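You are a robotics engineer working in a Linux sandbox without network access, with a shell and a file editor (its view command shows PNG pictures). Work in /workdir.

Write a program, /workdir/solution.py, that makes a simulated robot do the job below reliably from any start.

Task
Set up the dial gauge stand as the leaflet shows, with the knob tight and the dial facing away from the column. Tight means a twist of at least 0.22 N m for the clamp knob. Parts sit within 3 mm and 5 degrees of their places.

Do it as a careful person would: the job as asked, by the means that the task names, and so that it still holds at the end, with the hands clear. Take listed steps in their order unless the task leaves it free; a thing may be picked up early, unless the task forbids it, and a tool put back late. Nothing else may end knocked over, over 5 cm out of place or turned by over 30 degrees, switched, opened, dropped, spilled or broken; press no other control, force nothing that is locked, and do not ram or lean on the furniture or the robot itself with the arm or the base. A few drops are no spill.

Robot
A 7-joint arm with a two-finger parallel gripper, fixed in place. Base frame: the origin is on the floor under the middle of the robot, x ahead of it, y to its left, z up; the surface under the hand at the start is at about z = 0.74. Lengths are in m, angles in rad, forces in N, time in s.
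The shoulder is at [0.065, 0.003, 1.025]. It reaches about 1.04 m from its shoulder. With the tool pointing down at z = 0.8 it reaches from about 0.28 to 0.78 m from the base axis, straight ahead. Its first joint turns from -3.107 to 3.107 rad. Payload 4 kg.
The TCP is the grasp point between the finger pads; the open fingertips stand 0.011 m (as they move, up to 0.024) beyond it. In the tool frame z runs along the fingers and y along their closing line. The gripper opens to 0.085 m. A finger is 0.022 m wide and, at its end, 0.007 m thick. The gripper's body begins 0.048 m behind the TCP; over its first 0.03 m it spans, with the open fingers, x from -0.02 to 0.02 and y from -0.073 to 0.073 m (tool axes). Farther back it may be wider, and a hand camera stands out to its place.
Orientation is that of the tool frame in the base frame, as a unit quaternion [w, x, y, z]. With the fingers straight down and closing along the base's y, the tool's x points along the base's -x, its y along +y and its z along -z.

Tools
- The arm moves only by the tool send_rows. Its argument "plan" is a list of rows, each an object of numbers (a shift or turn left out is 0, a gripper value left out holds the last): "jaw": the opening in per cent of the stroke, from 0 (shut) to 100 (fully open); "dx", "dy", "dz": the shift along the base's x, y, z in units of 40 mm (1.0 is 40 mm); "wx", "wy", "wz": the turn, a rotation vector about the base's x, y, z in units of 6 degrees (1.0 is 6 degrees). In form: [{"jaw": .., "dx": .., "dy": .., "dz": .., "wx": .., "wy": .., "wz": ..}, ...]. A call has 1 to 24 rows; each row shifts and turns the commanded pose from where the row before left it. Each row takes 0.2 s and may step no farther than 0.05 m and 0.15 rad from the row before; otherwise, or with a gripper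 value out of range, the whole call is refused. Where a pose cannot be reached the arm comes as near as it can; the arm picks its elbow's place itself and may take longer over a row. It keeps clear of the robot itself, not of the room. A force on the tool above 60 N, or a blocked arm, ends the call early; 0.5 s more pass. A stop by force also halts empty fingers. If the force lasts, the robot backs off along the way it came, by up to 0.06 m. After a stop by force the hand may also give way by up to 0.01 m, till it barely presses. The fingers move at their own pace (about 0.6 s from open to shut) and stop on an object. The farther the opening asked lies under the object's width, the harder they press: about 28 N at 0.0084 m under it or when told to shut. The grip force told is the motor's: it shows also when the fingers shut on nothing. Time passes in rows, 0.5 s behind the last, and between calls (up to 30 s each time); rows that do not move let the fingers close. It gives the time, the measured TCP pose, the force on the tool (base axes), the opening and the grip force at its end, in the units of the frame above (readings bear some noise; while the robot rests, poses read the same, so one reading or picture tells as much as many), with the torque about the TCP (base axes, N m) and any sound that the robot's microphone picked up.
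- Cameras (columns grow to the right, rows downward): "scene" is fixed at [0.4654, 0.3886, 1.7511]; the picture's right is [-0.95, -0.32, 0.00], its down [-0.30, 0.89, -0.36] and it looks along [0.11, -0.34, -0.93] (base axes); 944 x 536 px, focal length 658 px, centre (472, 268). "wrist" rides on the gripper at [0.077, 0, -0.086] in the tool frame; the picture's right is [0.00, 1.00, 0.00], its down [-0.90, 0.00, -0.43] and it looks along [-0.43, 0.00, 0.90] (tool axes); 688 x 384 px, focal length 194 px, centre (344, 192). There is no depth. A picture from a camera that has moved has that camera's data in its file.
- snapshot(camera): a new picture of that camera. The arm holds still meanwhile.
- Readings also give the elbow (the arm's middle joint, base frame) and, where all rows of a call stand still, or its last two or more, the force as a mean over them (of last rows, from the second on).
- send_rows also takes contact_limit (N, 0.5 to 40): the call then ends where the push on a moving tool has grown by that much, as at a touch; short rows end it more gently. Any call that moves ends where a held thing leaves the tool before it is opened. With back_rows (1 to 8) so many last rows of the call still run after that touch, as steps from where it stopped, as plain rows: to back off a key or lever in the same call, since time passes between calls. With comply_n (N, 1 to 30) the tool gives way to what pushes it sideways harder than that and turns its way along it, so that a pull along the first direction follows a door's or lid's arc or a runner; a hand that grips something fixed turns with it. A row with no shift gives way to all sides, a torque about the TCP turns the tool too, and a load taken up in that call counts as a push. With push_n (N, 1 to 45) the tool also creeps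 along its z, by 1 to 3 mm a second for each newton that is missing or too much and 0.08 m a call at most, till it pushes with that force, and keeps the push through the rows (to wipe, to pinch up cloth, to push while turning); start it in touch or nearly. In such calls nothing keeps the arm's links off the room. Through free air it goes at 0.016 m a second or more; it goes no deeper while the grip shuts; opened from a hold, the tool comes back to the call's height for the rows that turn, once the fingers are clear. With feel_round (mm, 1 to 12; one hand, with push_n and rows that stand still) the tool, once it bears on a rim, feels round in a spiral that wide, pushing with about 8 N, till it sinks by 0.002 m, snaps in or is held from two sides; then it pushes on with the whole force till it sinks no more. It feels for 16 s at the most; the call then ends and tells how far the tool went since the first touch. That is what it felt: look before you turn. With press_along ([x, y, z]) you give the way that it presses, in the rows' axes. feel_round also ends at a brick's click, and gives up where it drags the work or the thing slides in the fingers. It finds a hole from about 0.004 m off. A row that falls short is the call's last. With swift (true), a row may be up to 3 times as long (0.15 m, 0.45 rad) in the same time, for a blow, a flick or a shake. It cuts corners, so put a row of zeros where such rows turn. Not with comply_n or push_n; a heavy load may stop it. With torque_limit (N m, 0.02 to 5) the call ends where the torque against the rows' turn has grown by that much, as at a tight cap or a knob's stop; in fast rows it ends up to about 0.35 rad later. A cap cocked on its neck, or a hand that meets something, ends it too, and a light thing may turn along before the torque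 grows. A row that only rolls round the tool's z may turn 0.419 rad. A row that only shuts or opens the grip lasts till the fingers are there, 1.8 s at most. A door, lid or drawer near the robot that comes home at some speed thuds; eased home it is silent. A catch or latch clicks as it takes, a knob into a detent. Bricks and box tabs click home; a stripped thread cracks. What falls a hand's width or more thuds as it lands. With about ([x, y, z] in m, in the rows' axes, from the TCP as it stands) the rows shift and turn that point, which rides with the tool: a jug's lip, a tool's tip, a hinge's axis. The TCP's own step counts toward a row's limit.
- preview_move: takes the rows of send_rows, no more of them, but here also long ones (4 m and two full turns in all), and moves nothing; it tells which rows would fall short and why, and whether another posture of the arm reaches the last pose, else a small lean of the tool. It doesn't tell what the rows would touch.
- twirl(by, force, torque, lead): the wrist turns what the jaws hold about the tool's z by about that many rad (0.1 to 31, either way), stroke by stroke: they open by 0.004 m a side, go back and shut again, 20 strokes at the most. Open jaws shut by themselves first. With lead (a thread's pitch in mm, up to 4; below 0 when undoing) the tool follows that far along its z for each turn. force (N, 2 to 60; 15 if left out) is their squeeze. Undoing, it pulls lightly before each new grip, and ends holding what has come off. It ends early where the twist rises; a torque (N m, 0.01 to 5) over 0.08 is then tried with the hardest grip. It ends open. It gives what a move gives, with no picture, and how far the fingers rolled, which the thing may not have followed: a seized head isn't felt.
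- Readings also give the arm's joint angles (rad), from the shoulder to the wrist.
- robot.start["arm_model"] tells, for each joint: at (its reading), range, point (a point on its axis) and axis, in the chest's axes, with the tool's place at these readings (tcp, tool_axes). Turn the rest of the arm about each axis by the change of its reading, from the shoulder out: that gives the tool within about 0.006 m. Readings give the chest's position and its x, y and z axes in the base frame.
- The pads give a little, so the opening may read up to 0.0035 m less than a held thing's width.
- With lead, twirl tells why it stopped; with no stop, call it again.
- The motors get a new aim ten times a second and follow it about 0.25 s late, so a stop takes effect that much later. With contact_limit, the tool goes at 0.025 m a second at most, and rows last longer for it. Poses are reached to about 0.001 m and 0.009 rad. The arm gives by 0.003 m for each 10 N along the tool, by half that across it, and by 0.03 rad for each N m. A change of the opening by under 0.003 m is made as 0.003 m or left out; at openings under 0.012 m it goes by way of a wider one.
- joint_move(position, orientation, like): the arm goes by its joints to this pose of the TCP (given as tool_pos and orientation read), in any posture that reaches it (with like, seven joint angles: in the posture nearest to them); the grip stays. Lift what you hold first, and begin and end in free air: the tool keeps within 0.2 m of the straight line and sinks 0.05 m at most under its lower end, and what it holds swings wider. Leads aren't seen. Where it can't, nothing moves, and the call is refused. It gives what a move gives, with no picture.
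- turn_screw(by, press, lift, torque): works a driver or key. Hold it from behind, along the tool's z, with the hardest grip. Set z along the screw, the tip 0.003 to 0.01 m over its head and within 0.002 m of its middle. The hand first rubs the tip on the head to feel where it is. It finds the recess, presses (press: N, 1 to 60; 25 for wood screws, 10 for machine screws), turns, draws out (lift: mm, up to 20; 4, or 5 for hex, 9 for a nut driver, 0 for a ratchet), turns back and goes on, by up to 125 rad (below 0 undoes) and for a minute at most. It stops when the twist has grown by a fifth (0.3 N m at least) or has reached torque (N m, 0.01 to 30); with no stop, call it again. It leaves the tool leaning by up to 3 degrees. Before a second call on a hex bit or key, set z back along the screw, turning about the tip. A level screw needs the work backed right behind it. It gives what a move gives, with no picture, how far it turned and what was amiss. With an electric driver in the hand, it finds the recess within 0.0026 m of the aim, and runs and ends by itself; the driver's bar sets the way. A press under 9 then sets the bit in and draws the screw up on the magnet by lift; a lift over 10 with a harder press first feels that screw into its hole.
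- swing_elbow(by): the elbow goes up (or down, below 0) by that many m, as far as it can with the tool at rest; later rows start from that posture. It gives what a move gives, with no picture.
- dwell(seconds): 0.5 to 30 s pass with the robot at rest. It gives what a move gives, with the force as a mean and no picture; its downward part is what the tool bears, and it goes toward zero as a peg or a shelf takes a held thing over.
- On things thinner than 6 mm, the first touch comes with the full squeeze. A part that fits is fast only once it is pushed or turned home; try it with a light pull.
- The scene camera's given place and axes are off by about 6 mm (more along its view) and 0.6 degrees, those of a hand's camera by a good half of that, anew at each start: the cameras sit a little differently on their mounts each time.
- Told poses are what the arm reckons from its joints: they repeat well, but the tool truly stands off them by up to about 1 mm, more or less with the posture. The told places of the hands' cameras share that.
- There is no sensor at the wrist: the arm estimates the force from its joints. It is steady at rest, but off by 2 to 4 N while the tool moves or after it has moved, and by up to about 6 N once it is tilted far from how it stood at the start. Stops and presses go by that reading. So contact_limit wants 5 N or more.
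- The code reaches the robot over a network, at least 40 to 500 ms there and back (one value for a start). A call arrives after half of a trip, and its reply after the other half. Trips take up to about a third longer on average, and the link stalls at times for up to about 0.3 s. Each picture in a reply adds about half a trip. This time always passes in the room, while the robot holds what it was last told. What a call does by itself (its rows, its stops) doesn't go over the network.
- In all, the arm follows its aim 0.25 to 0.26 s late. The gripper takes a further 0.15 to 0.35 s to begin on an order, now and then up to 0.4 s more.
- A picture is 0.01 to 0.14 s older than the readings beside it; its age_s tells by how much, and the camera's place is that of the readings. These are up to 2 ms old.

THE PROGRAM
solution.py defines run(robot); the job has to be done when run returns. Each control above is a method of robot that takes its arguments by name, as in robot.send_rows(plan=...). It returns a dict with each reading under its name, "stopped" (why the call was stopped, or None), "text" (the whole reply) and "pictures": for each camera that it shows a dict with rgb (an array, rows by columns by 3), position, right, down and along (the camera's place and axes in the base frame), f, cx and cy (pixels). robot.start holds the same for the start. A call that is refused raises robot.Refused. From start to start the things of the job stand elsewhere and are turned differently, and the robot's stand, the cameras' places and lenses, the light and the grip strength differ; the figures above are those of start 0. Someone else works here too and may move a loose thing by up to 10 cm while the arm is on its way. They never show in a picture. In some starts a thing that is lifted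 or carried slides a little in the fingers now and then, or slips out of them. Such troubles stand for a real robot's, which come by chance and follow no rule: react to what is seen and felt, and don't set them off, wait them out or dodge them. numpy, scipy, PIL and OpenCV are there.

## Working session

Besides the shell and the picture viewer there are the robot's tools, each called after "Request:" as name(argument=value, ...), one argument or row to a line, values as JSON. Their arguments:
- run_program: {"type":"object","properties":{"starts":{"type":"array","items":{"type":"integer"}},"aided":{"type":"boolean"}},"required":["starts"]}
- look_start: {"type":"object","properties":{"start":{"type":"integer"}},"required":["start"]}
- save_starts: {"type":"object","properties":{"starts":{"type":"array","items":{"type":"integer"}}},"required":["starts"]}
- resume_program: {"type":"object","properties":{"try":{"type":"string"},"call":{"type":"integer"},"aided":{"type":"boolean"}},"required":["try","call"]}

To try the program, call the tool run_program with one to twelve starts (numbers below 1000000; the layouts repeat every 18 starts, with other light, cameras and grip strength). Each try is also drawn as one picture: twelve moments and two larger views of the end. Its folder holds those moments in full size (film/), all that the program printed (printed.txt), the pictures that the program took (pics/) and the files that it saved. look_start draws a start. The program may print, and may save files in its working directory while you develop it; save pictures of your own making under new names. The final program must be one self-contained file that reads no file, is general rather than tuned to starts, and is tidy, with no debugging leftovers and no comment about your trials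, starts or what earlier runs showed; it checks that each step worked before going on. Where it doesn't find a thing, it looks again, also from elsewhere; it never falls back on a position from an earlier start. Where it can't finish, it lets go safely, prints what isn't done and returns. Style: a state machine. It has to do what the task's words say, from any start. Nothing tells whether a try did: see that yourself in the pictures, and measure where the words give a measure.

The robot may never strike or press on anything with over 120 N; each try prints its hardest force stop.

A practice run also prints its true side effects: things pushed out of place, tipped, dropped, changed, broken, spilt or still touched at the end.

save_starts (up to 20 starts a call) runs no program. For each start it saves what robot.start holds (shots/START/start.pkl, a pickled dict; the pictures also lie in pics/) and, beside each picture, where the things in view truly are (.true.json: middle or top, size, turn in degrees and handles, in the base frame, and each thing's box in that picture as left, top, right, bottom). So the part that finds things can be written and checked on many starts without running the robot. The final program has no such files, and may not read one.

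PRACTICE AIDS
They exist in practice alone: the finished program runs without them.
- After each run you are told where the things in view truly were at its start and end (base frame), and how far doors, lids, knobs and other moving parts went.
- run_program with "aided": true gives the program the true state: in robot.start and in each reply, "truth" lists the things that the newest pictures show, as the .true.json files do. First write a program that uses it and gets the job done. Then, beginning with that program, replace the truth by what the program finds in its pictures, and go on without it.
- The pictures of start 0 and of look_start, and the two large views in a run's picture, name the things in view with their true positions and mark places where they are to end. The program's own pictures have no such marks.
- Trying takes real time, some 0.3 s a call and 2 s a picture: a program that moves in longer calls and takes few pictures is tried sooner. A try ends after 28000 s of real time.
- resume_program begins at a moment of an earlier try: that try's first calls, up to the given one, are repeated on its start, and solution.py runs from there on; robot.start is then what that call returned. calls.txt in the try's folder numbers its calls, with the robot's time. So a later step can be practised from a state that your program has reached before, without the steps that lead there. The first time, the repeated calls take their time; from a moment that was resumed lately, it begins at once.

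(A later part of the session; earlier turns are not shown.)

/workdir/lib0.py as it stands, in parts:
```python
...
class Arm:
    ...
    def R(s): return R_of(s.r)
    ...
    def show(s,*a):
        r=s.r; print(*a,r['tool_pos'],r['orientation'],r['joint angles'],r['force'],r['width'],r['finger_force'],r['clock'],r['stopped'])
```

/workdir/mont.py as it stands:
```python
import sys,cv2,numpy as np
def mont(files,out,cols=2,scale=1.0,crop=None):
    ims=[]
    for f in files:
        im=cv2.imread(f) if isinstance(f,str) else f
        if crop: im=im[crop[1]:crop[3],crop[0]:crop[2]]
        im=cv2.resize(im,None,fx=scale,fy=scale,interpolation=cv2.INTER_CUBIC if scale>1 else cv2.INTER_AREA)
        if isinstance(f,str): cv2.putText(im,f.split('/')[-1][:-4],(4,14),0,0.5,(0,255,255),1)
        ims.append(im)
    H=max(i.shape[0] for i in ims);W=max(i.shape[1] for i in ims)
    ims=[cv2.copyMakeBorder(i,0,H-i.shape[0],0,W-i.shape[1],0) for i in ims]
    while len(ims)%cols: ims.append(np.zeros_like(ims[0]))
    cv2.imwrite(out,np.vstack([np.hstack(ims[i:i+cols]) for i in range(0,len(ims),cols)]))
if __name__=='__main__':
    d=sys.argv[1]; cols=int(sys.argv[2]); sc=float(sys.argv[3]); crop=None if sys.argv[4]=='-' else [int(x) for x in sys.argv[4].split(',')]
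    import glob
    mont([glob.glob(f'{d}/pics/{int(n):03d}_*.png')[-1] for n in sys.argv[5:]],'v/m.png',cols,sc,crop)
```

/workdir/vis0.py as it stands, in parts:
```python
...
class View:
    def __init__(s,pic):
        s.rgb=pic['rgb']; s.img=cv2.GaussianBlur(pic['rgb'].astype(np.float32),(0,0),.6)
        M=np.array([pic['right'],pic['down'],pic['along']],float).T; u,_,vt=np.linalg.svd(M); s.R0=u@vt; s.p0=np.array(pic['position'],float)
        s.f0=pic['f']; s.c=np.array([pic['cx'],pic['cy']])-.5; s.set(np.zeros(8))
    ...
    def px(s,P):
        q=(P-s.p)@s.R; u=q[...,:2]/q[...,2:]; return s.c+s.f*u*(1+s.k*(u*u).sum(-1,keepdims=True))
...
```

Request:
run_program(
  starts=[2,3,4,5,7,9,11,12,13,14,15,16],
  aided=true,
)

```text
start 2: the program ran to its end; ended at 22 s after 12 calls; force stops 0; side effects: none; picture: runs/008_start2/film.png
truly, at the start (base frame, m): grooved anvil middle [0.678, 0.183, 0.747], turned -27.0 degrees; setting cylinder middle [0.79, 0.156, 0.75], turned 85.0 degrees; height sleeve middle [0.55, -0.008, 0.766], turned -138.0 degrees; gauge bracket middle [0.532, 0.168, 0.751], turned -125.0 degrees; flanged bush middle [0.708, -0.13, 0.796], turned -89.0 degrees; dial gauge middle [0.772, -0.295, 0.75], turned 35.0 degrees; clamp knob middle [0.523, -0.161, 0.751], turned 146.0 degrees; granite stand base middle [0.685, -0.01, 0.8], turned -90.0 degrees; gauge rest middle [0.708, -0.16, 0.767], turned -89.0 degrees
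truly, at the end (base frame, m): grooved anvil middle [0.678, 0.183, 0.747], turned -27.0 degrees; setting cylinder middle [0.79, 0.156, 0.75], turned 85.0 degrees; height sleeve middle [0.55, -0.008, 0.766], turned -138.0 degrees; gauge bracket middle [0.532, 0.168, 0.751], turned -125.0 degrees; flanged bush middle [0.708, -0.13, 0.796], turned -89.0 degrees; dial gauge middle [0.772, -0.295, 0.75], turned 35.0 degrees; clamp knob middle [0.523, -0.161, 0.751], turned 146.0 degrees; gauge rest middle [0.708, -0.16, 0.767], turned -89.0 degrees; granite stand base middle [0.685, -0.01, 0.8], turned -90.0 degrees

start 3: the program ran to its end; ended at 20 s after 12 calls; force stops 0; side effects: none; picture: runs/008_start3/film.png
truly, at the start (base frame, m): grooved anvil middle [0.54, 0.304, 0.747], turned -58.0 degrees; setting cylinder middle [0.675, 0.283, 0.75], turned -139.0 degrees; height sleeve middle [0.635, 0.022, 0.766], turned 23.0 degrees; gauge bracket middle [0.655, 0.427, 0.751], turned 143.0 degrees; flanged bush middle [0.72, -0.079, 0.796], turned -88.0 degrees; dial gauge middle [0.508, -0.099, 0.75], turned -100.0 degrees; clamp knob middle [0.793, -0.021, 0.751], turned -125.0 degrees; granite stand base middle [0.685, 0.14, 0.8], turned -90.0 degrees
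truly, at the end (base frame, m): grooved anvil middle [0.54, 0.304, 0.747], turned -58.0 degrees; setting cylinder middle [0.675, 0.283, 0.75], turned -139.0 degrees; height sleeve middle [0.635, 0.022, 0.766], turned 23.0 degrees; gauge bracket middle [0.655, 0.427, 0.751], turned 143.0 degrees; flanged bush middle [0.72, -0.079, 0.796], turned -88.0 degrees; dial gauge middle [0.508, -0.099, 0.75], turned -100.0 degrees; clamp knob middle [0.793, -0.021, 0.751], turned -125.0 degrees; gauge rest middle [0.721, -0.109, 0.767], turned -88.0 degrees

start 4: the program ran to its end; ended at 18 s after 12 calls; force stops 0; side effects: none; picture: runs/008_start4/film.png
truly, at the start (base frame, m): grooved anvil middle [0.608, 0.263, 0.747], turned -126.0 degrees; setting cylinder middle [0.57, 0.2, 0.75], turned -65.0 degrees; height sleeve middle [0.556, -0.098, 0.766], turned -24.0 degrees; gauge bracket middle [0.744, 0.257, 0.751], turned -41.0 degrees; flanged bush middle [0.755, -0.109, 0.796], turned -79.0 degrees; dial gauge middle [0.581, 0.03, 0.75], turned -15.0 degrees; clamp knob middle [0.8, 0.093, 0.751], turned -147.0 degrees
truly, at the end (base frame, m): grooved anvil middle [0.608, 0.263, 0.747], turned -126.0 degrees; setting cylinder middle [0.57, 0.2, 0.75], turned -65.0 degrees; height sleeve middle [0.556, -0.098, 0.766], turned -24.0 degrees; gauge bracket middle [0.744, 0.257, 0.751], turned -41.0 degrees; flanged bush middle [0.755, -0.109, 0.796], turned -79.0 degrees; dial gauge middle [0.581, 0.03, 0.75], turned -15.0 degrees; clamp knob middle [0.8, 0.093, 0.751], turned -147.0 degrees; gauge rest middle [0.761, -0.138, 0.767], turned -79.0 degrees

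start 5: the program ran to its end; ended at 22 s after 12 calls; force stops 0; side effects: none; picture: runs/008_start5/film.png
truly, at the start (base frame, m): grooved anvil middle [0.701, 0.345, 0.747], turned 94.0 degrees; setting cylinder middle [0.709, 0.285, 0.75], turned 118.0 degrees; height sleeve middle [0.514, 0.098, 0.766], turned -48.0 degrees; gauge bracket middle [0.616, 0.324, 0.751], turned -22.0 degrees; flanged bush middle [0.741, -0.133, 0.796], turned -64.0 degrees; dial gauge middle [0.635, -0.209, 0.75], turned -61.0 degrees; clamp knob middle [0.551, -0.07, 0.751], turned 118.0 degrees
truly, at the end (base frame, m): grooved anvil middle [0.701, 0.345, 0.747], turned 94.0 degrees; setting cylinder middle [0.709, 0.285, 0.75], turned 118.0 degrees; height sleeve middle [0.514, 0.098, 0.766], turned -48.0 degrees; gauge bracket middle [0.616, 0.324, 0.751], turned -22.0 degrees; flanged bush middle [0.741, -0.133, 0.796], turned -64.0 degrees; dial gauge middle [0.635, -0.209, 0.75], turned -61.0 degrees; clamp knob middle [0.551, -0.07, 0.751], turned 118.0 degrees; gauge rest middle [0.754, -0.16, 0.767], turned -64.0 degrees

start 7: the program ran to its end; ended at 22 s after 12 calls; force stops 0; side effects: none; picture: runs/008_start7/film.png
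truly, at the start (base frame, m): grooved anvil middle [0.635, 0.307, 0.747], turned 44.0 degrees; setting cylinder middle [0.515, 0.44, 0.75], turned 16.0 degrees; height sleeve middle [0.711, 0.306, 0.766], turned 33.0 degrees; gauge bracket middle [0.759, 0.502, 0.751], turned 136.0 degrees; flanged bush middle [0.762, -0.038, 0.796], turned -85.0 degrees; dial gauge middle [0.611, -0.054, 0.75], turned -119.0 degrees; clamp knob middle [0.716, -0.156, 0.751], turned -165.0 degrees
truly, at the end (base frame, m): grooved anvil middle [0.635, 0.307, 0.747], turned 44.0 degrees; setting cylinder middle [0.515, 0.44, 0.75], turned 16.0 degrees; height sleeve middle [0.711, 0.306, 0.766], turned 33.0 degrees; gauge bracket middle [0.759, 0.502, 0.751], turned 136.0 degrees; flanged bush middle [0.762, -0.038, 0.796], turned -85.0 degrees; dial gauge middle [0.611, -0.054, 0.75], turned -119.0 degrees; clamp knob middle [0.716, -0.156, 0.751], turned -165.0 degrees

start 9: the program ran to its end; ended at 22 s after 12 calls; force stops 0; side effects: none; picture: runs/008_start9/film.png
truly, at the start (base frame, m): grooved anvil middle [0.652, 0.226, 0.747], turned 113.0 degrees; setting cylinder middle [0.609, 0.299, 0.75], turned -87.0 degrees; height sleeve middle [0.529, 0.298, 0.766], turned -89.0 degrees; gauge bracket middle [0.496, 0.129, 0.751], turned 97.0 degrees; flanged bush middle [0.789, -0.142, 0.796], turned -120.0 degrees; dial gauge middle [0.562, -0.234, 0.75], turned -42.0 degrees; clamp knob middle [0.467, 0.0, 0.751], turned -143.0 degrees
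truly, at the end (base frame, m): grooved anvil middle [0.652, 0.226, 0.747], turned 113.0 degrees; setting cylinder middle [0.609, 0.299, 0.75], turned -87.0 degrees; height sleeve middle [0.529, 0.298, 0.766], turned -89.0 degrees; gauge bracket middle [0.496, 0.129, 0.751], turned 97.0 degrees; flanged bush middle [0.789, -0.142, 0.796], turned -120.0 degrees; dial gauge middle [0.562, -0.234, 0.75], turned -42.0 degrees; clamp knob middle [0.467, 0.0, 0.751], turned -143.0 degrees; gauge rest middle [0.775, -0.168, 0.767], turned -120.0 degrees

start 11: the program ran to its end; ended at 25 s after 12 calls; force stops 0; side effects: none; picture: runs/008_start11/film.png
truly, at the start (base frame, m): grooved anvil middle [0.505, -0.031, 0.747], turned 54.0 degrees; setting cylinder middle [0.492, 0.227, 0.75], turned -21.0 degrees; height sleeve middle [0.564, 0.206, 0.766], turned 45.0 degrees; gauge bracket middle [0.833, 0.284, 0.751], turned 151.0 degrees; flanged bush middle [0.607, -0.183, 0.796], turned -89.0 degrees; dial gauge middle [0.742, -0.101, 0.75], turned 116.0 degrees; clamp knob middle [0.413, -0.074, 0.751], turned 0.0 degrees; granite stand base middle [0.685, 0.04, 0.8], turned -90.0 degrees
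truly, at the end (base frame, m): grooved anvil middle [0.505, -0.031, 0.747], turned 54.0 degrees; setting cylinder middle [0.492, 0.227, 0.75], turned -21.0 degrees; height sleeve middle [0.564, 0.206, 0.766], turned 45.0 degrees; gauge bracket middle [0.833, 0.284, 0.751], turned 151.0 degrees; flanged bush middle [0.607, -0.183, 0.796], turned -89.0 degrees; dial gauge middle [0.742, -0.101, 0.75], turned 116.0 degrees; clamp knob middle [0.413, -0.074, 0.751], turned 0.0 degrees; gauge rest middle [0.607, -0.213, 0.767], turned -89.0 degrees

start 12: the program ran to its end; ended at 24 s after 12 calls; force stops 0; side effects: none; picture: runs/008_start12/film.png
truly, at the start (base frame, m): grooved anvil middle [0.487, 0.177, 0.747], turned 150.0 degrees; setting cylinder middle [0.57, 0.113, 0.75], turned -111.0 degrees; height sleeve middle [0.776, -0.122, 0.766], turned 5.0 degrees; gauge bracket middle [0.663, 0.186, 0.751], turned -94.0 degrees; flanged bush middle [0.683, -0.109, 0.796], turned -115.0 degrees; dial gauge middle [0.754, -0.302, 0.75], turned -72.0 degrees; clamp knob middle [0.551, -0.095, 0.751], turned 125.0 degrees; granite stand base middle [0.685, 0.04, 0.8], turned -90.0 degrees; gauge rest middle [0.67, -0.137, 0.767], turned -115.0 degrees
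truly, at the end (base frame, m): grooved anvil middle [0.487, 0.177, 0.747], turned 150.0 degrees; setting cylinder middle [0.57, 0.113, 0.75], turned -111.0 degrees; height sleeve middle [0.776, -0.122, 0.766], turned 5.0 degrees; gauge bracket middle [0.663, 0.186, 0.751], turned -94.0 degrees; flanged bush middle [0.683, -0.109, 0.796], turned -115.0 degrees; dial gauge middle [0.754, -0.302, 0.75], turned -72.0 degrees; clamp knob middle [0.551, -0.095, 0.751], turned 125.0 degrees; gauge rest middle [0.67, -0.137, 0.767], turned -115.0 degrees

start 13: the program ran to its end; ended at 23 s after 12 calls; force stops 0; side effects: none; picture: runs/008_start13/film.png
truly, at the start (base frame, m): grooved anvil middle [0.582, 0.154, 0.747], turned 73.0 degrees; setting cylinder middle [0.695, 0.112, 0.75], turned 37.0 degrees; height sleeve middle [0.48, -0.043, 0.766], turned 167.0 degrees; gauge bracket middle [0.691, 0.261, 0.751], turned -71.0 degrees; flanged bush middle [0.727, -0.205, 0.796], turned -89.0 degrees; dial gauge middle [0.541, -0.21, 0.75], turned 126.0 degrees; clamp knob middle [0.546, 0.003, 0.751], turned 81.0 degrees
truly, at the end (base frame, m): grooved anvil middle [0.582, 0.154, 0.747], turned 73.0 degrees; setting cylinder middle [0.695, 0.112, 0.75], turned 37.0 degrees; height sleeve middle [0.48, -0.043, 0.766], turned 167.0 degrees; gauge bracket middle [0.691, 0.261, 0.751], turned -71.0 degrees; flanged bush middle [0.727, -0.205, 0.796], turned -89.0 degrees; dial gauge middle [0.541, -0.21, 0.75], turned 126.0 degrees; clamp knob middle [0.546, 0.003, 0.751], turned 81.0 degrees; gauge rest middle [0.728, -0.235, 0.767], turned -89.0 degrees; granite stand base middle [0.685, -0.01, 0.8], turned -90.0 degrees

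start 14: the program ran to its end; ended at 23 s after 12 calls; force stops 0; side effects: none; picture: runs/008_start14/film.png
truly, at the start (base frame, m): grooved anvil middle [0.489, 0.42, 0.747], turned 164.0 degrees; setting cylinder middle [0.694, 0.481, 0.75], turned -96.0 degrees; height sleeve middle [0.664, 0.312, 0.766], turned -43.0 degrees; gauge bracket middle [0.785, 0.457, 0.751], turned 131.0 degrees; flanged bush middle [0.667, -0.107, 0.796], turned -76.0 degrees; dial gauge middle [0.568, 0.105, 0.75], turned 127.0 degrees; clamp knob middle [0.693, -0.048, 0.751], turned -179.0 degrees
truly, at the end (base frame, m): grooved anvil middle [0.489, 0.42, 0.747], turned 164.0 degrees; setting cylinder middle [0.694, 0.481, 0.75], turned -96.0 degrees; height sleeve middle [0.664, 0.312, 0.766], turned -43.0 degrees; gauge bracket middle [0.785, 0.457, 0.751], turned 131.0 degrees; flanged bush middle [0.667, -0.107, 0.796], turned -76.0 degrees; dial gauge middle [0.568, 0.105, 0.75], turned 127.0 degrees; clamp knob middle [0.693, -0.048, 0.751], turned -179.0 degrees; gauge rest middle [0.674, -0.136, 0.767], turned -76.0 degrees

start 15: the program ran to its end; ended at 22 s after 12 calls; force stops 0; side effects: none; picture: runs/008_start15/film.png
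truly, at the start (base frame, m): grooved anvil middle [0.775, 0.134, 0.747], turned 13.0 degrees; setting cylinder middle [0.655, -0.03, 0.75], turned 121.0 degrees; height sleeve middle [0.595, -0.015, 0.766], turned 166.0 degrees; gauge bracket middle [0.61, 0.173, 0.751], turned -157.0 degrees; flanged bush middle [0.756, -0.393, 0.796], turned -121.0 degrees; dial gauge middle [0.582, -0.343, 0.75], turned 139.0 degrees; clamp knob middle [0.438, -0.119, 0.751], turned 124.0 degrees; granite stand base middle [0.685, -0.16, 0.8], turned -90.0 degrees
truly, at the end (base frame, m): grooved anvil middle [0.775, 0.134, 0.747], turned 13.0 degrees; setting cylinder middle [0.655, -0.03, 0.75], turned 121.0 degrees; height sleeve middle [0.595, -0.015, 0.766], turned 166.0 degrees; gauge bracket middle [0.61, 0.173, 0.751], turned -157.0 degrees; flanged bush middle [0.756, -0.393, 0.796], turned -121.0 degrees; dial gauge middle [0.582, -0.343, 0.75], turned 139.0 degrees; clamp knob middle [0.438, -0.119, 0.751], turned 124.0 degrees; granite stand base middle [0.685, -0.16, 0.8], turned -90.0 degrees; gauge rest middle [0.741, -0.419, 0.767], turned -121.0 degrees

start 16: the program ran to its end; ended at 22 s after 12 calls; force stops 0; side effects: none; picture: runs/008_start16/film.png
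truly, at the start (base frame, m): grooved anvil middle [0.783, 0.366, 0.747], turned -126.0 degrees; setting cylinder middle [0.582, 0.291, 0.75], turned -19.0 degrees; height sleeve middle [0.681, 0.241, 0.766], turned 86.0 degrees; gauge bracket middle [0.564, 0.15, 0.751], turned -124.0 degrees; flanged bush middle [0.74, -0.058, 0.796], turned -116.0 degrees; dial gauge middle [0.655, -0.263, 0.75], turned -54.0 degrees; clamp knob middle [0.616, 0.04, 0.751], turned 114.0 degrees; gauge rest middle [0.726, -0.085, 0.767], turned -116.0 degrees
truly, at the end (base frame, m): grooved anvil middle [0.783, 0.366, 0.747], turned -126.0 degrees; setting cylinder middle [0.582, 0.291, 0.75], turned -19.0 degrees; height sleeve middle [0.681, 0.241, 0.766], turned 86.0 degrees; gauge bracket middle [0.564, 0.15, 0.751], turned -124.0 degrees; flanged bush middle [0.74, -0.058, 0.796], turned -116.0 degrees; dial gauge middle [0.655, -0.263, 0.75], turned -54.0 degrees; clamp knob middle [0.616, 0.04, 0.751], turned 114.0 degrees; gauge rest middle [0.726, -0.085, 0.767], turned -116.0 degrees
```

```bash
cd /workdir; ls runs
```

```text
002_start4
003_start0
004_start0
005_start0
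006_start1
007_start0
008_start11
008_start12
008_start13
008_start14
008_start15
008_start16
008_start2
008_start3
008_start4
008_start5
008_start7
008_start9
```

```bash
cd /workdir; cat > col1.py <<'E'
from vis1 import *
from mont import mont
import glob
np.set_printoptions(precision=2,suppress=True,linewidth=200)
ims=[]
for s in [2,3,4,5,7,9,11,12,13,14,15,16]:
    L=pickle.load(open(f'runs/008_start{s}/log.pkl','rb'))
    T={t['name']:t for l in L for t in l[3]}
    V=[View(l[2]) for l in L]
    out=[]
    for n in ['grooved anvil','setting cylinder','height sleeve','clamp knob','dial gauge','gauge bracket','flanged bush','gauge rest','granite stand base']:
        t=T[n]; c=np.array(t['centre']); c[2]=t['foot_top_z'][1]
        if n=='height sleeve': c[0]+=.013
        if n=='flanged bush': c[0]+=.007
        if n.startswith('gran'): c[2]=.78; c[1]+=.04
        if n=='gauge bracket': a=np.radians(t['yaw']+90); c[:2]-=.01*np.array([np.cos(a),np.sin(a)])
        if n=='dial gauge': a=np.radians(t['yaw']-90); c[:2]-=.015*np.array([np.cos(a),np.sin(a)])
        v=min(V,key=lambda v:np.linalg.norm((v.p-c)[:2]))
        l=np.log(cv2.GaussianBlur(v.rgb.astype(np.float32),(0,0),1.)+8); F=np.dstack([l.mean(2),l[...,1]-(l[...,0]+l[...,2])/2,l[...,2]-l[...,0]])
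        g=F[...,1]>np.percentile(F[...,1],70)*.7; ref=np.median(F[g],0)
        x,y=np.round(v.px(c)).astype(int); w=g[max(0,y-50):y+50,max(0,x-50):x+50]; loc=np.median(F[max(0,y-50):y+50,max(0,x-50):x+50][w],0)
        f=F[y,x]; out.append('%5.2f %5.2f %5.2f'%(f[0]-loc[0],f[1],f[2]-ref[2]))
    print('%2d'%s,ref,'|'.join(out))
    if s in (2,4,7,11,14,15): ims.append(L[3][2]['rgb'][:,:,::-1])
mont(ims,'v/m.png',2)
E
python3 col1.py
```

```text
 2 [ 5.24  0.1  -0.01]  0.01 -0.01 -0.02| 0.23 -0.00 -0.03| 0.20  0.01 -0.01|-0.61 -0.03 -0.02| 0.39  0.00 -0.04|-0.11  0.02  0.54| 0.08  0.04 -0.33| 0.37  0.00 -0.01|-0.40 -0.03 -0.01
 3 [ 5.01  0.1  -0.02]  0.06 -0.06 -0.06| 0.10 -0.04 -0.04|-0.80 -0.03 -0.03|-0.76 -0.08 -0.02| 0.30 -0.02 -0.04|-0.14  0.02  0.74|-0.18  0.12 -0.78| 0.42 -0.02 -0.06|-0.33 -0.07 -0.02
 4 [5.04 0.1  0.05]  0.09 -0.01 -0.03| 0.20 -0.01 -0.03| 0.22 -0.00 -0.03|-0.72 -0.05 -0.00| 0.30 -0.00 -0.05|-0.23  0.06  0.82| 0.10  0.09 -0.58| 0.46 -0.00 -0.05|-0.41 -0.04 -0.01
 5 [ 4.84  0.11 -0.04]  0.10 -0.05 -0.04| 0.14 -0.05 -0.03| 0.16 -0.00 -0.01|-0.87 -0.07 -0.03| 0.44 -0.02 -0.04|-0.08  0.00  0.70|-0.05  0.09 -0.71| 0.53 -0.02 -0.05|-0.44 -0.07 -0.04
 7 [ 4.94  0.09 -0.09]  0.15 -0.03 -0.02| 0.10 -0.04 -0.03| 0.17 -0.03 -0.00|-0.74 -0.06 -0.04| 0.40 -0.02 -0.03|-0.20  0.03  0.79|-0.12  0.11 -0.74| 0.55 -0.02 -0.04|-0.46 -0.06 -0.02
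 9 [5.09 0.09 0.19]  0.11 -0.01 -0.04| 0.05 -0.01 -0.04| 0.23  0.01 -0.05|-0.70 -0.05  0.06| 0.35  0.00 -0.11|-0.21  0.04  0.64|-0.01  0.12 -0.78| 0.51 -0.00 -0.11|-0.30 -0.04  0.02
11 [5.   0.08 0.05] -0.00 -0.04 -0.03| 0.13 -0.03 -0.05| 0.21 -0.01 -0.04|-0.66 -0.07  0.05| 0.37 -0.02 -0.08| 0.20 -0.03  0.37|-0.09  0.07 -0.62| 0.36 -0.02 -0.09|-0.54 -0.07  0.02
12 [4.97 0.1  0.07] -0.00 -0.01 -0.02| 0.11 -0.01 -0.04| 0.20 -0.01 -0.03|-0.72 -0.05  0.04| 0.38 -0.01 -0.08|-0.08  0.03  0.60| 0.16  0.05 -0.43| 0.41 -0.01 -0.08|-0.13 -0.03  0.01
13 [5.02 0.14 0.09] -0.05  0.01 -0.04| 0.16  0.01 -0.04| 0.16  0.04 -0.01|-0.74 -0.01 -0.03| 0.32  0.02 -0.04|-0.12  0.07  0.72|-0.04  0.13 -0.62| 0.41  0.02 -0.04|-0.25 -0.01 -0.04
14 [4.53 0.09 0.08]  0.11 -0.01 -0.05| 0.01 -0.02 -0.03| 0.19 -0.01 -0.04|-0.87 -0.08 -0.00| 0.30 -0.02 -0.13|-0.04  0.01  0.59|-0.21  0.14 -0.88| 0.46  0.00 -0.13|-0.35 -0.05  0.06
15 [5.04 0.09 0.03]  0.05 -0.03 -0.04| 0.19 -0.02 -0.03|-0.18  0.12  0.03|-0.54 -0.04  0.00| 0.35 -0.01 -0.05|-0.11  0.01  0.54| 0.34  0.01 -0.17| 0.38 -0.01 -0.06|-0.40 -0.04 -0.00
16 [ 4.94  0.12 -0.02]  0.22 -0.01 -0.03| 0.20 -0.01 -0.02| 0.24 -0.00 -0.02|-0.67 -0.03 -0.03| 0.37 -0.00 -0.05|-0.22  0.06  0.78|-0.03  0.12 -0.70| 0.41 -0.00 -0.05|-0.52 -0.04 -0.04
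```

View /workdir/v/m.png

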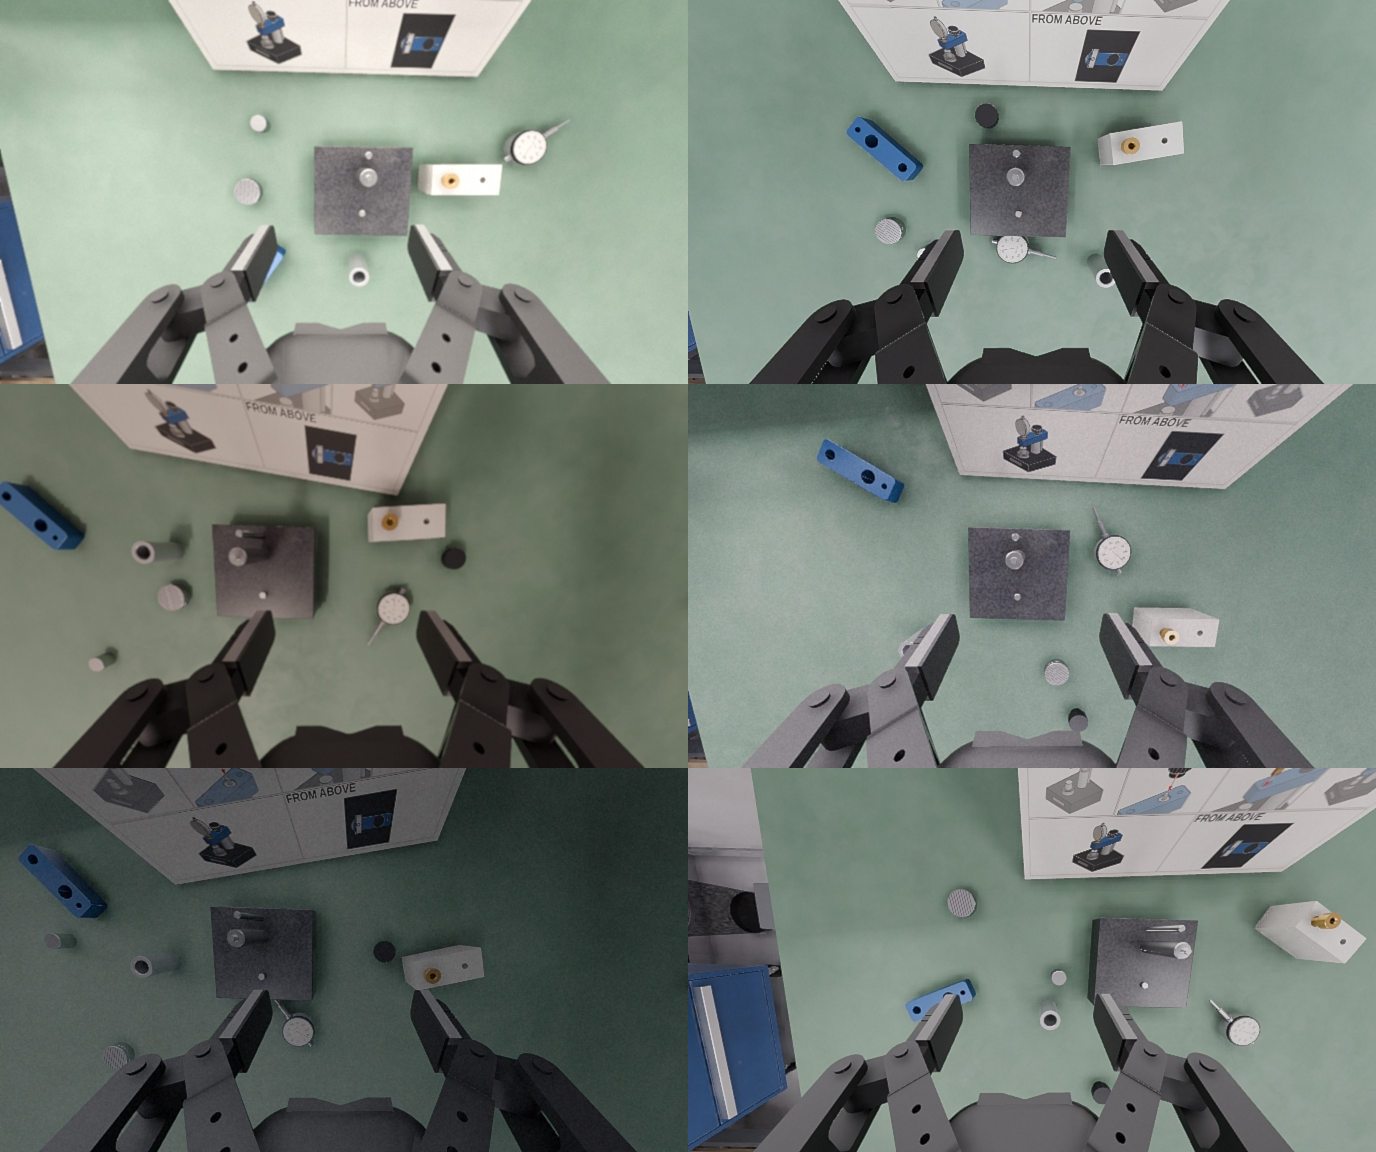

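```bash
mkdir -p /workdir/src; cd /workdir/src; cat > a_geometry.py <<'E'
"""Set up the dial gauge stand as its leaflet shows.

The hand camera finds every part by colour and shape and then fits a model of the part to the
edges in the picture. A state machine takes the parts in the leaflet's order: find, plan, pick,
carry, align, seat, check. Lengths are in m, angles in rad, forces in N.
"""
import itertools

import cv2
import numpy as np
from scipy.spatial.transform import Rotation

# ---------------------------------------------------------------------------- geometry

X, Y, Z = np.eye(3)
TOOL_DOWN = np.diag([1.0, -1.0, -1.0])


def turn(vector):
    return cv2.Rodrigues(np.asarray(vector, float))[0]


def turn_vector(matrix):
    return Rotation.from_matrix(matrix).as_rotvec()


def wrap(angle):
    return (angle + np.pi) % (2 * np.pi) - np.pi


def norm(vectors):
    return np.linalg.norm(vectors, axis=-1)


def ramp(values, low, high):
    return np.clip((values - low) / (high - low), 0, 1)


def grid(*axes):
    return np.stack(np.meshgrid(*axes, indexing="ij"), -1).reshape(-1, len(axes))


class Pose:
    """A place p and an orientation R."""

    def __init__(self, p=(0, 0, 0), R=np.eye(3)):
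        self.p, self.R = np.array(p, float), np.array(R, float)

    def __mul__(self, other):
        return Pose(self.p + self.R @ other.p, self.R @ other.R)

    def __call__(self, points):
        return np.asarray(points) @ self.R.T + self.p

    def local(self, points):
        return (np.asarray(points) - self.p) @ self.R

    def inverse(self):
        return Pose(-self.p @ self.R, self.R.T)

    def shifted(self, by):
        return Pose(self.p + by, self.R)

    def turned(self, vector, about):
        spin = turn(vector)
        return Pose(about + spin @ (self.p - about), spin @ self.R)

    def nudged(self, step, frame):
        """Shifted by step[:3] and turned by step[3:], in the axes and about the origin of frame."""
        return self.turned(frame.R @ step[3:], frame.p).shifted(frame.R @ step[:3])


def hand_axes(yaw, lean=0.0):
    """The tool pointing down with its camera toward yaw, then leant so that it points that way."""
    return turn(yaw * Z) @ turn(-lean * Y) @ TOOL_DOWN


def circle(centre, radius, step):
    """Points on a level circle and their tangents."""
    angles = np.linspace(0, 2 * np.pi, max(12, int(2 * np.pi * radius / step)), endpoint=False)
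    out = np.c_[np.cos(angles), np.sin(angles), 0 * angles]
    return centre + radius * out, np.cross(Z, out)


def segment(a, b, step):
    """Points on a straight line and their tangents."""
    count = max(2, int(norm(b - a) / step))
    share = (np.arange(count)[:, None] + 0.5) / count
    return a + share * (b - a), np.tile((b - a) / norm(b - a), (count, 1))


class Solid:
    """A box, or a cylinder about its z, with a tone that names its colour."""

    def __init__(self, pose, half, is_round, tone=None):
        self.pose, self.half, self.is_round, self.tone = pose, np.array(half), is_round, tone

    def placed(self, pose):
        return Solid(pose * self.pose, self.half, self.is_round, self.tone)

    def distance(self, points):
        local = np.abs(self.pose.local(points))
        if self.is_round:
            over = np.stack([norm(local[..., :2]), local[..., 2]], -1) - self.half[1:]
        else:
            over = local - self.half
        return norm(np.maximum(over, 0)) + np.minimum(over.max(-1), 0)

    def hides(self, eye, points, grown=-3e-4):
        """Which of the points lie in or behind the solid, as seen from eye."""
        start, half = self.pose.local(eye), self.half + grown
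        way = self.pose.local(points) - start + 1e-12
        a, b = (-half - start) / way, (half - start) / way
        enter, leave = np.minimum(a, b).max(-1), np.maximum(a, b).min(-1)
        if self.is_round:
            square = (way[..., :2] ** 2).sum(-1)
            middle = -way[..., :2] @ start[:2] / square
            reach = np.sqrt(np.maximum(middle ** 2 - (start[:2] @ start[:2] - half[0] ** 2) / square, 0))
            enter, leave = np.maximum(enter, middle - reach), np.minimum(leave, middle + reach)
        return (enter < leave) & (enter < 1) & (leave > 0)

    def edges(self, eye, step):
        """The solid's edges and, for a cylinder, the two flanks that eye sees as its outline."""
        radius, height = self.half[0], self.half[2] * Z
        if self.is_round:
            start = self.pose.local(eye)
            spread = np.arccos(min(1, radius / (norm(start[:2]) + 1e-9)))
            flanks = [turn((np.arctan2(start[1], start[0]) + side * spread) * Z) @ X * radius
                      for side in (-1, 1)]
            curves = [circle(-height, radius, step), circle(height, radius, step)]
            curves += [segment(flank - height, flank + height, step) for flank in flanks]
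        else:
            curves = [segment(np.roll([-1, u, v], k) * self.half, np.roll([1, u, v], k) * self.half, step)
                      for k in range(3) for u in (-1, 1) for v in (-1, 1)]
        return [(self.pose(points), tangents @ self.pose.R.T) for points, tangents in curves]

    def skin(self, step):
        """Points all over the surface."""
        axes = [np.linspace(-h, h, int(2 * h / step) + 2) for h in self.half]
        if self.is_round:
            rims = [circle(z * Z, self.half[0], step)[0] for z in axes[2]]
            return self.pose(np.vstack(rims + [np.outer(axes[2][[0, -1]], Z)]))
        points = grid(*axes)
        return self.pose(points[(np.abs(points) > self.half - 1e-9).any(1)])


def block(xs, ys, zs, tone=None):
    ends = np.sort([xs, ys, zs], axis=1) / 1000
    return Solid(Pose(ends.mean(1)), (ends[:, 1] - ends[:, 0]) / 2, False, tone)


def post(radius, zs, tone=None, x=0):
    return Solid(Pose(np.array([x, 0, np.mean(zs)]) / 1000),
                 np.array([radius, radius, (zs[1] - zs[0]) / 2]) / 1000, True, tone)


def rod(radius, xs, z, tone=None):
    return Solid(Pose(np.array([np.mean(xs), 0, z]) / 1000, turn(np.pi / 2 * Y)),
                 np.array([radius, radius, (xs[1] - xs[0]) / 2]) / 1000, True, tone)


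def clearance(points, solids):
    """For each set of points (the last axis but one), the least distance to the solids."""
    least = np.full(points.shape[:-2], 1.0)
    low, high = points.reshape(-1, 3).min(0), points.reshape(-1, 3).max(0)
    for solid in solids:
        if norm(solid.pose.p - np.clip(solid.pose.p, low, high)) < norm(solid.half) + 0.04:
            least = np.minimum(least, solid.distance(points).min(-1))
    return least


E
cat > b_things.py <<'E'
# ---------------------------------------------------------------------------- the things

class Thing:
    """A model: solids, and circles (x, z, radius, tone) on their faces, both given in mm.

    The origin lies under the thing as it rests the right way up. period is the turn about the
    vertical after which it looks the same, 0 for a round thing.
    """

    def __init__(self, name, solids, circles=(), period=0.0):
        self.name, self.solids, self.period = name, solids, period
        self.circles = [(np.array([x, 0, z]) / 1000, r / 1000, tone) for x, z, r, tone in circles]
        self.skin = np.vstack([solid.skin(0.008) for solid in solids])
        self.middle = solids[0].pose.p

    def placed(self, pose):
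        return [solid.placed(pose) for solid in self.solids]

    def edges(self, eye, step):
        """The points on edges that the thing itself does not hide from eye, and their tangents."""
        curves = [curve for solid in self.solids for curve in solid.edges(eye, step)]
        curves += [circle(centre, radius, step) for centre, radius, _ in self.circles]
        points, tangents = (np.vstack(each) for each in zip(*curves))
        seen = ~np.any([solid.hides(eye, points) for solid in self.solids], 0)
        return points[seen], tangents[seen]


FULL = 2 * np.pi
STUB_X, COLUMN_X, PIN_X = -32, 28, 54

BASE = Thing("granite base", [
    block((-69.7, 69.7), (-75, 75), (3, 39.6), "granite"), post(5, (39.6, 47.2), "steel", STUB_X),
    post(10, (39.6, 112.2), "steel", COLUMN_X), post(4, (112.2, 120.3), "steel", COLUMN_X),
    post(4, (39.6, 107.2), "steel", PIN_X)], period=FULL)
REST = Thing("gauge rest", [block((-50, 50), (-22, 22), (0, 54), "white")], period=np.pi)
LEAFLET = Thing("leaflet", [Solid(Pose([0.0491, 0, 0.1322], turn(0.349 * Y)), [0.001, 0.21, 0.141],
                                  False, "paper")], period=FULL)
ANVIL = Thing("grooved anvil", [post(22, (0, 13.1), "steel")])
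CYLINDER = Thing("setting cylinder", [post(12.5, (0, 19.6), "steel")])
SLEEVE = Thing("height sleeve", [post(16, (0, 51.8), "steel")],
               [(0, 51.8, 10.4, "hole"), (0, 0, 10.4, "hole")])
BRACKET = Thing("gauge bracket", [block((-76, 38), (-18, 18), (0, 21.6), "blue")],
                [(x, z, r, "hole") for x, r in ((0, 10.3), (26, 4.2), (-60, 7.1)) for z in (0, 21.6)], FULL)
KNOB = Thing("clamp knob", [post(17.3, (9, 21.8), "black"), post(11.5, (0, 9), "black")])
BUSH = Thing("flanged bush", [post(11, (20, 27.8), "brass"), post(7, (0, 20), "brass")],
             [(0, 27.8, 4.5, "hole")])
GAUGE = Thing("dial gauge", [
    post(27.6, (0, 19.7), "white"), rod(4, (20, 55.5), 9.5, "rod"), rod(1.5, (55.5, 80), 9.5, "rod"),
    rod(4, (-37, -20), 9.5, "rod"), rod(6, (20, 32), 9.5, "rod")], [(0, 19.7, 25.4, "white")], FULL)
PARTS = [ANVIL, CYLINDER, SLEEVE, BRACKET, KNOB, BUSH, GAUGE]


def fingertip(opening):
    """How far the fingertips stand beyond the TCP: they swing forward as they shut."""
    return 0.011 + np.sqrt(0.05715 ** 2 - (opening / 2 - 0.005) ** 2) - 0.0431


def gripper(opening):
    """The fingers and the palm as solids in the tool frame."""
    gap, tip = 500 * opening, 1000 * fingertip(opening)
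    solids = [block((-20, 20), (-30, 30), (-80, -47))]
    for side in (-1, 1):
        solids += [block((-11.2, 11.2), (side * gap, side * (gap + 7.5)), (tip - 38, tip)),
                   block((-8, 8), (side * (gap + 7), side * (gap + 13)), (tip - 38, tip - 12)),
                   block((-14, 14), (side * (gap + 1), side * (gap + 30)), (tip - 52, tip - 36)),
                   block((-20, 20), (0, side * (gap + 16)), (-80, tip - 46)),
                   block((-14, 14), (0, side * min(73, gap + 46)), (-80, -48))]
    return solids


HAND_BODY = [post(43, (-200, -80)), block((62, 105), (-17, 17), (-123, -77)),
             block((0, 99), (-48, 48), (-166, -127)), block((-61, -30), (-26, 26), (-136, -80))]
HAND_BODY_SKIN = np.vstack([solid.skin(0.016) for solid in HAND_BODY])


def hand_skin(opening):
    """Points all over the hand, in the tool frame."""
    return np.vstack([solid.skin(0.011) for solid in gripper(opening)] + [HAND_BODY_SKIN])


E
cat > c_vision.py <<'E'
# ---------------------------------------------------------------------------- vision

CAMERA_ON_TOOL = Pose([0.0773, 0.0, -0.0858], turn(-0.445 * Y) @ np.array([[0, -1, 0], [1, 0, 0], [0, 0, 1]]))


class View:
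    """A picture of the hand camera. mount is the camera's error on its mount, shared by all views."""

    def __init__(self, picture, mount, tool, opening):
        axes = np.array([picture["right"], picture["down"], picture["along"]], float).T
        self.told = Pose(picture["position"], Rotation.from_matrix(axes).as_matrix())
        self.focal, self.centre = picture["f"], np.array([picture["cx"], picture["cy"]]) - 0.5
        self.mount, self.tool = mount, tool
        rgb = np.asarray(picture["rgb"], np.float32)
        self.size = np.array(rgb.shape[1::-1])
        self.image = cv2.GaussianBlur(rgb * (140 / max(np.median(rgb), 1)), (0, 0), 0.6)
        self.fingers = [solid.placed(tool) for solid in gripper(opening)]
        self.free = ~self.covered(self.fingers + [HAND_BODY[0].placed(tool)], 3)
        self.tones = self.find_tones()

    @property
    def camera(self):
        return self.told * Pose(self.mount[:3], turn(self.mount[3:]))

    def pixels(self, points, camera=None):
        local = (camera or self.camera).local(points)
        return self.centre + self.focal * local[..., :2] / np.maximum(local[..., 2:], 0.004)

    def sample(self, image, pixels, order=cv2.INTER_LINEAR):
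        """The image at these pixels, 0 outside."""
        flat = np.clip(pixels, -9, 9999).astype(np.float32).reshape(-1, 2)
        rows = np.resize(flat, (len(flat) // 1024 + 1, 1024, 2))
        values = cv2.remap(image, rows[..., 0], rows[..., 1], order).reshape(-1, *image.shape[2:])
        return values[:len(flat)].reshape(pixels.shape[:-1] + image.shape[2:])

    def covered(self, solids, margin):
        """The pixels that these solids cover."""
        mask = np.zeros(self.size[::-1], np.uint8)
        camera = self.camera
        for solid in solids:
            points = solid.skin(0.008 if solid.is_round else 0.03)
            points = points[camera.local(points)[:, 2] > 0.015]
            if len(points) > 2:
                cv2.fillConvexPoly(mask, cv2.convexHull(np.rint(self.pixels(points)).astype(np.int32)), 1)
        return cv2.dilate(mask, np.ones((2 * margin + 1,) * 2, np.uint8)) > 0

    def find_tones(self):
        """For each tone, how well each pixel fits it, judged against the green bench around it."""
        log = np.log(cv2.GaussianBlur(self.image, (0, 0), 0.6) + 8)
        red, green, blue = log.transpose(2, 0, 1)
        colour = np.dstack([log.mean(2), green - (red + blue) / 2, blue - red])
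        calm = cv2.GaussianBlur(colour, (0, 0), 2)
        greenest = self.free & (calm[..., 1] > np.percentile(calm[..., 1][self.free], 80) - 0.06)
        usual = np.median(calm[greenest], 0)
        bench = (greenest & (np.abs(calm[..., 2] - usual[2]) < 0.12)).astype(np.float32)[..., None]

        def around(image):
            small = cv2.resize(image, None, fx=1 / 8, fy=1 / 8, interpolation=cv2.INTER_AREA)
            return cv2.resize(cv2.GaussianBlur(small, (0, 0), 4), tuple(self.size.tolist()))

        local = (around(calm * bench) + 0.01 * usual) / (around(bench)[..., None] + 0.01)
        light, greener, bluer = (colour - local).astype(np.float32).transpose(2, 0, 1)
        is_blue, is_brass = ramp(bluer, 0.17, 0.3), ramp(-bluer, 0.15, 0.25)
        plain = (1 - is_blue) * (1 - is_brass)
        grey = ramp(-greener, 0.035, 0.075)
        bench = plain * (1 - grey) * ramp(light, -1.1, -0.8) * ramp(-light, -0.3, -0.18)
        return {"bench": bench, "blue": is_blue, "brass": is_brass, "hole": ramp(-light, 0.1, 0.4),
                "black": plain * (1 - bench) * ramp(-light, 0.15, 0.45),
                "granite": plain * (1 - bench) * ramp(-light, -0.25, 0.0),
                "steel": plain * (1 - bench) * ramp(light, -0.5, -0.25),
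                "white": plain * (1 - bench) * ramp(light, 0.0, 0.2),
                "rod": np.maximum(1 - bench, ramp(np.abs(light), 0.1, 0.25)), "paper": 1 - bench}

    def seen_edges(self, thing, pose, blockers, step):
        """The thing's edge points (in its own frame) and tangents that this view can show."""
        eye = self.camera.p
        points, tangents = thing.edges(pose.local(eye), step)
        placed = pose(points)
        pixels = self.pixels(placed)
        seen = ((pixels > 6) & (pixels < self.size - 7)).all(1) & (self.camera.local(placed)[:, 2] > 0.02)
        for solid in self.fingers + list(blockers):
            seen &= ~solid.hides(eye, placed, 0.0006)
        along = self.pixels(pose(points + 1e-4 * tangents)) - pixels
        seen &= norm(along) * norm(placed - eye) > 0.3e-4 * self.focal
        return points[seen], tangents[seen]

    def normals(self, points, tangents):
        along = self.pixels(points + 1e-4 * tangents) - self.pixels(points)
        return along[..., ::-1] * [-1, 1] / (norm(along)[..., None] + 1e-12)

    def nearest_edges(self, points, tangents, reach):
        """Where the picture has an edge across each point, that way across, and how clear it is."""
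        pixels, normals = self.pixels(points), self.normals(points, tangents)
        offsets = np.arange(-reach - 1, reach + 1.01, 0.25)
        line = pixels[:, None] + offsets[:, None] * normals[:, None]
        profile = sum(self.sample(self.image, line + k * normals[:, None, ::-1] * [1, -1], cv2.INTER_CUBIC)
                      for k in (-1, 0, 1)) / 3
        slope = norm(profile[:, 4:] - profile[:, :-4])
        before, here, after, offsets = slope[:, :-2], slope[:, 1:-1], slope[:, 2:], offsets[3:-3]
        merit = here * (here >= before) * (here > after) * np.exp(-0.5 * (offsets / reach) ** 2)
        best = np.arange(len(points)), merit.argmax(1)
        bend = np.minimum((before - 2 * here + after)[best], -1e-6)
        found = offsets[best[1]] + 0.125 * (before - after)[best] / bend
        return pixels + found[:, None] * normals, normals, (merit[best] > 0) * ramp(here[best], 3, 15)

    def edge_match(self, points, tangents):
        """How well the picture's edges follow each set of points, from 0 to 1."""
        pixels, normals = self.pixels(points), self.normals(points, tangents)
        across = norm(self.sample(self.image, pixels + normals) - self.sample(self.image, pixels - normals))
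        beside = normals[..., ::-1] * [1, -1]
        along = norm(self.sample(self.image, pixels + beside) - self.sample(self.image, pixels - beside))
        return (np.maximum(across - along, 0) / (across + 15)).mean(-1)


def fit(views, thing, pose, spread, frame=None, blockers=(), reaches=(4, 3, 2, 1.5, 1.5), mount_spread=None):
    """Fit the thing's edges to the views; return its pose and the share of edge points that agree.

    spread tells how far the pose may be off in the six ways of frame (0 holds one fast). With
    mount_spread, the camera's mount is fitted too.
    """
    frame = frame or Pose(pose(thing.middle))
    spread = np.r_[spread, np.zeros(6) if mount_spread is None else mount_spread]
    free = np.flatnonzero(spread)
    mount, change, share = views[0].mount, np.zeros(12), 0.0
    first_mount = mount.copy()
    for reach in reaches:
        now, matches = pose.nudged(change[:6], frame), []
        for view in views:
            step = 2.5 * norm(now.p - view.camera.p) / view.focal
            points, tangents = view.seen_edges(thing, now, blockers, step)
            if len(points):
                matches.append((view, points) + view.nearest_edges(now(points), tangents @ now.R.T, reach))
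        if sum(len(match[1]) for match in matches) < 10:
            return now, 0.0

        def misses(trial):
            moved, shifted = pose.nudged(trial[:6], frame), first_mount + trial[6:]
            on_mount = Pose(shifted[:3], turn(shifted[3:]))
            return np.concatenate([((view.pixels(moved(points), view.told * on_mount) - found) * normals).sum(1)
                                   for view, points, found, normals, _ in matches])

        clear = np.concatenate([match[4] for match in matches])
        miss, step = misses(change), np.zeros(len(free))
        slopes = np.array([misses(change + 1e-6 * np.eye(12)[k]) - miss for k in free]).T / 1e-6
        for _ in range(8):
            weight = clear / (1 + ((miss + slopes @ step) / (0.3 * reach)) ** 2) ** 2 / 0.5 ** 2
            step = -np.linalg.solve(slopes.T * weight @ slopes + np.diag(spread[free] ** -2.0),
                                    slopes.T @ (weight * miss) + change[free] / spread[free] ** 2)
        change[free] += step
        mount[:] = first_mount + change[6:]
        share = np.mean((np.abs(miss + slopes @ step) < 0.7) * ramp(clear, 0, 0.3))
    return pose.nudged(change[:6], frame), share


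def best_match(view, thing, poses, blockers=()):
    """Of poses that lie near each other, the one whose edges the view shows best."""
    middle = poses[len(poses) // 2]
    points, tangents = view.seen_edges(thing, middle, blockers, 3 * norm(middle.p - view.camera.p) / view.focal)
    if len(points) < 10:
        return middle
    return poses[view.edge_match(np.array([pose(points) for pose in poses]),
                                 np.array([tangents @ pose.R.T for pose in poses])).argmax()]


class Pattern:
    """How a thing looks from above as it rests: points that show its tones, and points around it."""

    def __init__(self, thing, resting):
        self.thing, self.resting = thing, resting
        solids, skin = thing.placed(resting), resting(thing.skin)
        low, high = skin.min(0), skin.max(0)
        self.step = max(0.002, np.sqrt(np.prod((high - low)[:2])) / 18)
        cell = min(self.step / 2, 0.002)
        plan = grid(*[np.arange(low[k] - 0.012, high[k] + 0.012, cell) for k in (0, 1)])
        top, foot, tones = np.full(len(plan), -1.0), np.full(len(plan), 1.0), np.full(len(plan), "", object)
        heights = np.linspace(low[2], high[2], 30)
        columns = np.dstack([np.repeat(plan[:, None], 30, 1), np.tile(heights, (len(plan), 1))])
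        gap = np.ones(len(plan))
        for solid in solids:
            distance = solid.distance(columns)
            inside = distance < max(2e-4, (high - low)[2] / 150)
            highest = np.where(inside, heights, -1).max(1)
            tones[highest > top] = solid.tone
            top, foot = np.maximum(top, highest), np.minimum(foot, np.where(inside, heights, 1).min(1))
            gap = np.minimum(gap, distance.min(1))
        points = np.c_[plan, top]
        for centre, radius, tone in thing.circles:
            tones[(norm(resting.local(points) - centre) < radius) & (abs(resting.R[2, 2]) > 0.9)] = tone
        chance = np.random.default_rng(0)
        inner = np.flatnonzero(top >= 0)
        self.inner = []
        for tone in sorted(set(tones[inner])):
            chosen = chance.permutation(inner[tones[inner] == tone])
            self.inner.append((tone, points[chosen[:max(10, int(70 * len(chosen) / len(inner)))]]))
        outer = chance.permutation(np.flatnonzero((gap > 0.0025) & (gap < 0.005 + self.step / 2)))[:50]
        nearest = inner[norm(plan[outer, None] - plan[inner]).argmin(1)]
        self.outer, self.outward = plan[outer], plan[outer] - plan[nearest]
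        self.heights = foot[nearest], top[nearest]
        self.main = max(self.inner, key=lambda entry: len(entry[1]))
        upright = abs(resting.R[2, 2]) > 0.9
        self.period = thing.period if upright else FULL

    def score(self, views, masks, places, level, ground):
        """How well the views show the thing at each place (x, y, yaw), standing on ground at level."""
        cos, sin = np.cos(places[:, 2:]), np.sin(places[:, 2:])

        def spun(points):
            return np.dstack([cos * points[:, 0] - sin * points[:, 1], sin * points[:, 0] + cos * points[:, 1]])

        def placed(points, heights):
            flat = spun(points) + places[:, None, :2]
            return np.dstack([flat, np.broadcast_to(level + heights, flat.shape[:2])])

        sums = np.zeros((2, 2, len(places)))
        shown = np.zeros(len(places))
        for view, mask in zip(views, masks):
            eye = view.camera.p
            way = np.c_[places[:, :2], np.full(len(places), level)] - eye
            steep = (way[:, 2] / norm(way)) ** 4
            facing = (spun(self.outward) * way[:, None, :2]).sum(2) < 0
            groups = [(0, view.tones[tone], placed(points, points[:, 2])) for tone, points in self.inner]
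            around = view.tones[ground] if ground else 1 - view.tones[self.main[0]]
            groups.append((1, around, placed(self.outer, np.where(facing, *self.heights))))
            count = np.zeros(len(places))
            for kind, tone, points in groups:
                both = view.sample(np.dstack([tone * mask, mask]).astype(np.float32), view.pixels(points)).sum(1)
                sums[kind] += steep * both.T
                count += both[:, 1] * (kind == 0)
            shown = np.maximum(shown, count / sum(len(points) for _, points in self.inner))
        inner, outer = sums[:, 0] / (sums[:, 1] + 1e-6)
        return inner * outer * ramp(shown, 0.4, 0.75)

    def search(self, views, known, level, ground, centre, radius):
        """The likeliest poses within radius of centre, as (score, pose), the best first."""
        masks = [view.free & ~view.covered(known, 2) for view in views]
        tone, points = self.main
        spots = grid(*[np.arange(c - radius, c + radius, self.step) for c in centre[:2]])
        spots = spots[norm(spots - centre[:2]) <= radius]
        anchor = points.mean(0)
        tops = np.c_[spots, np.full(len(spots), level + anchor[2])]
        hint = np.zeros(len(spots))
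        for view, mask in zip(views, masks):
            near = cv2.blur((view.tones[tone] * mask).astype(np.float32), (7, 7))
            steep = (tops - view.camera.p)[:, 2] < -0.55 * norm(tops - view.camera.p)
            hint = np.maximum(hint, steep * view.sample(near, view.pixels(tops)))
        spots = spots[hint > 0.25]
        if not len(spots):
            return []
        yaws = np.arange(0, self.period, np.pi / 12) if self.period else np.zeros(1)
        places = np.vstack([np.c_[spots - (turn(yaw * Z) @ anchor)[:2], np.full(len(spots), yaw)] for yaw in yaws])
        return places, masks
E
echo
```

```text
(no output)
```

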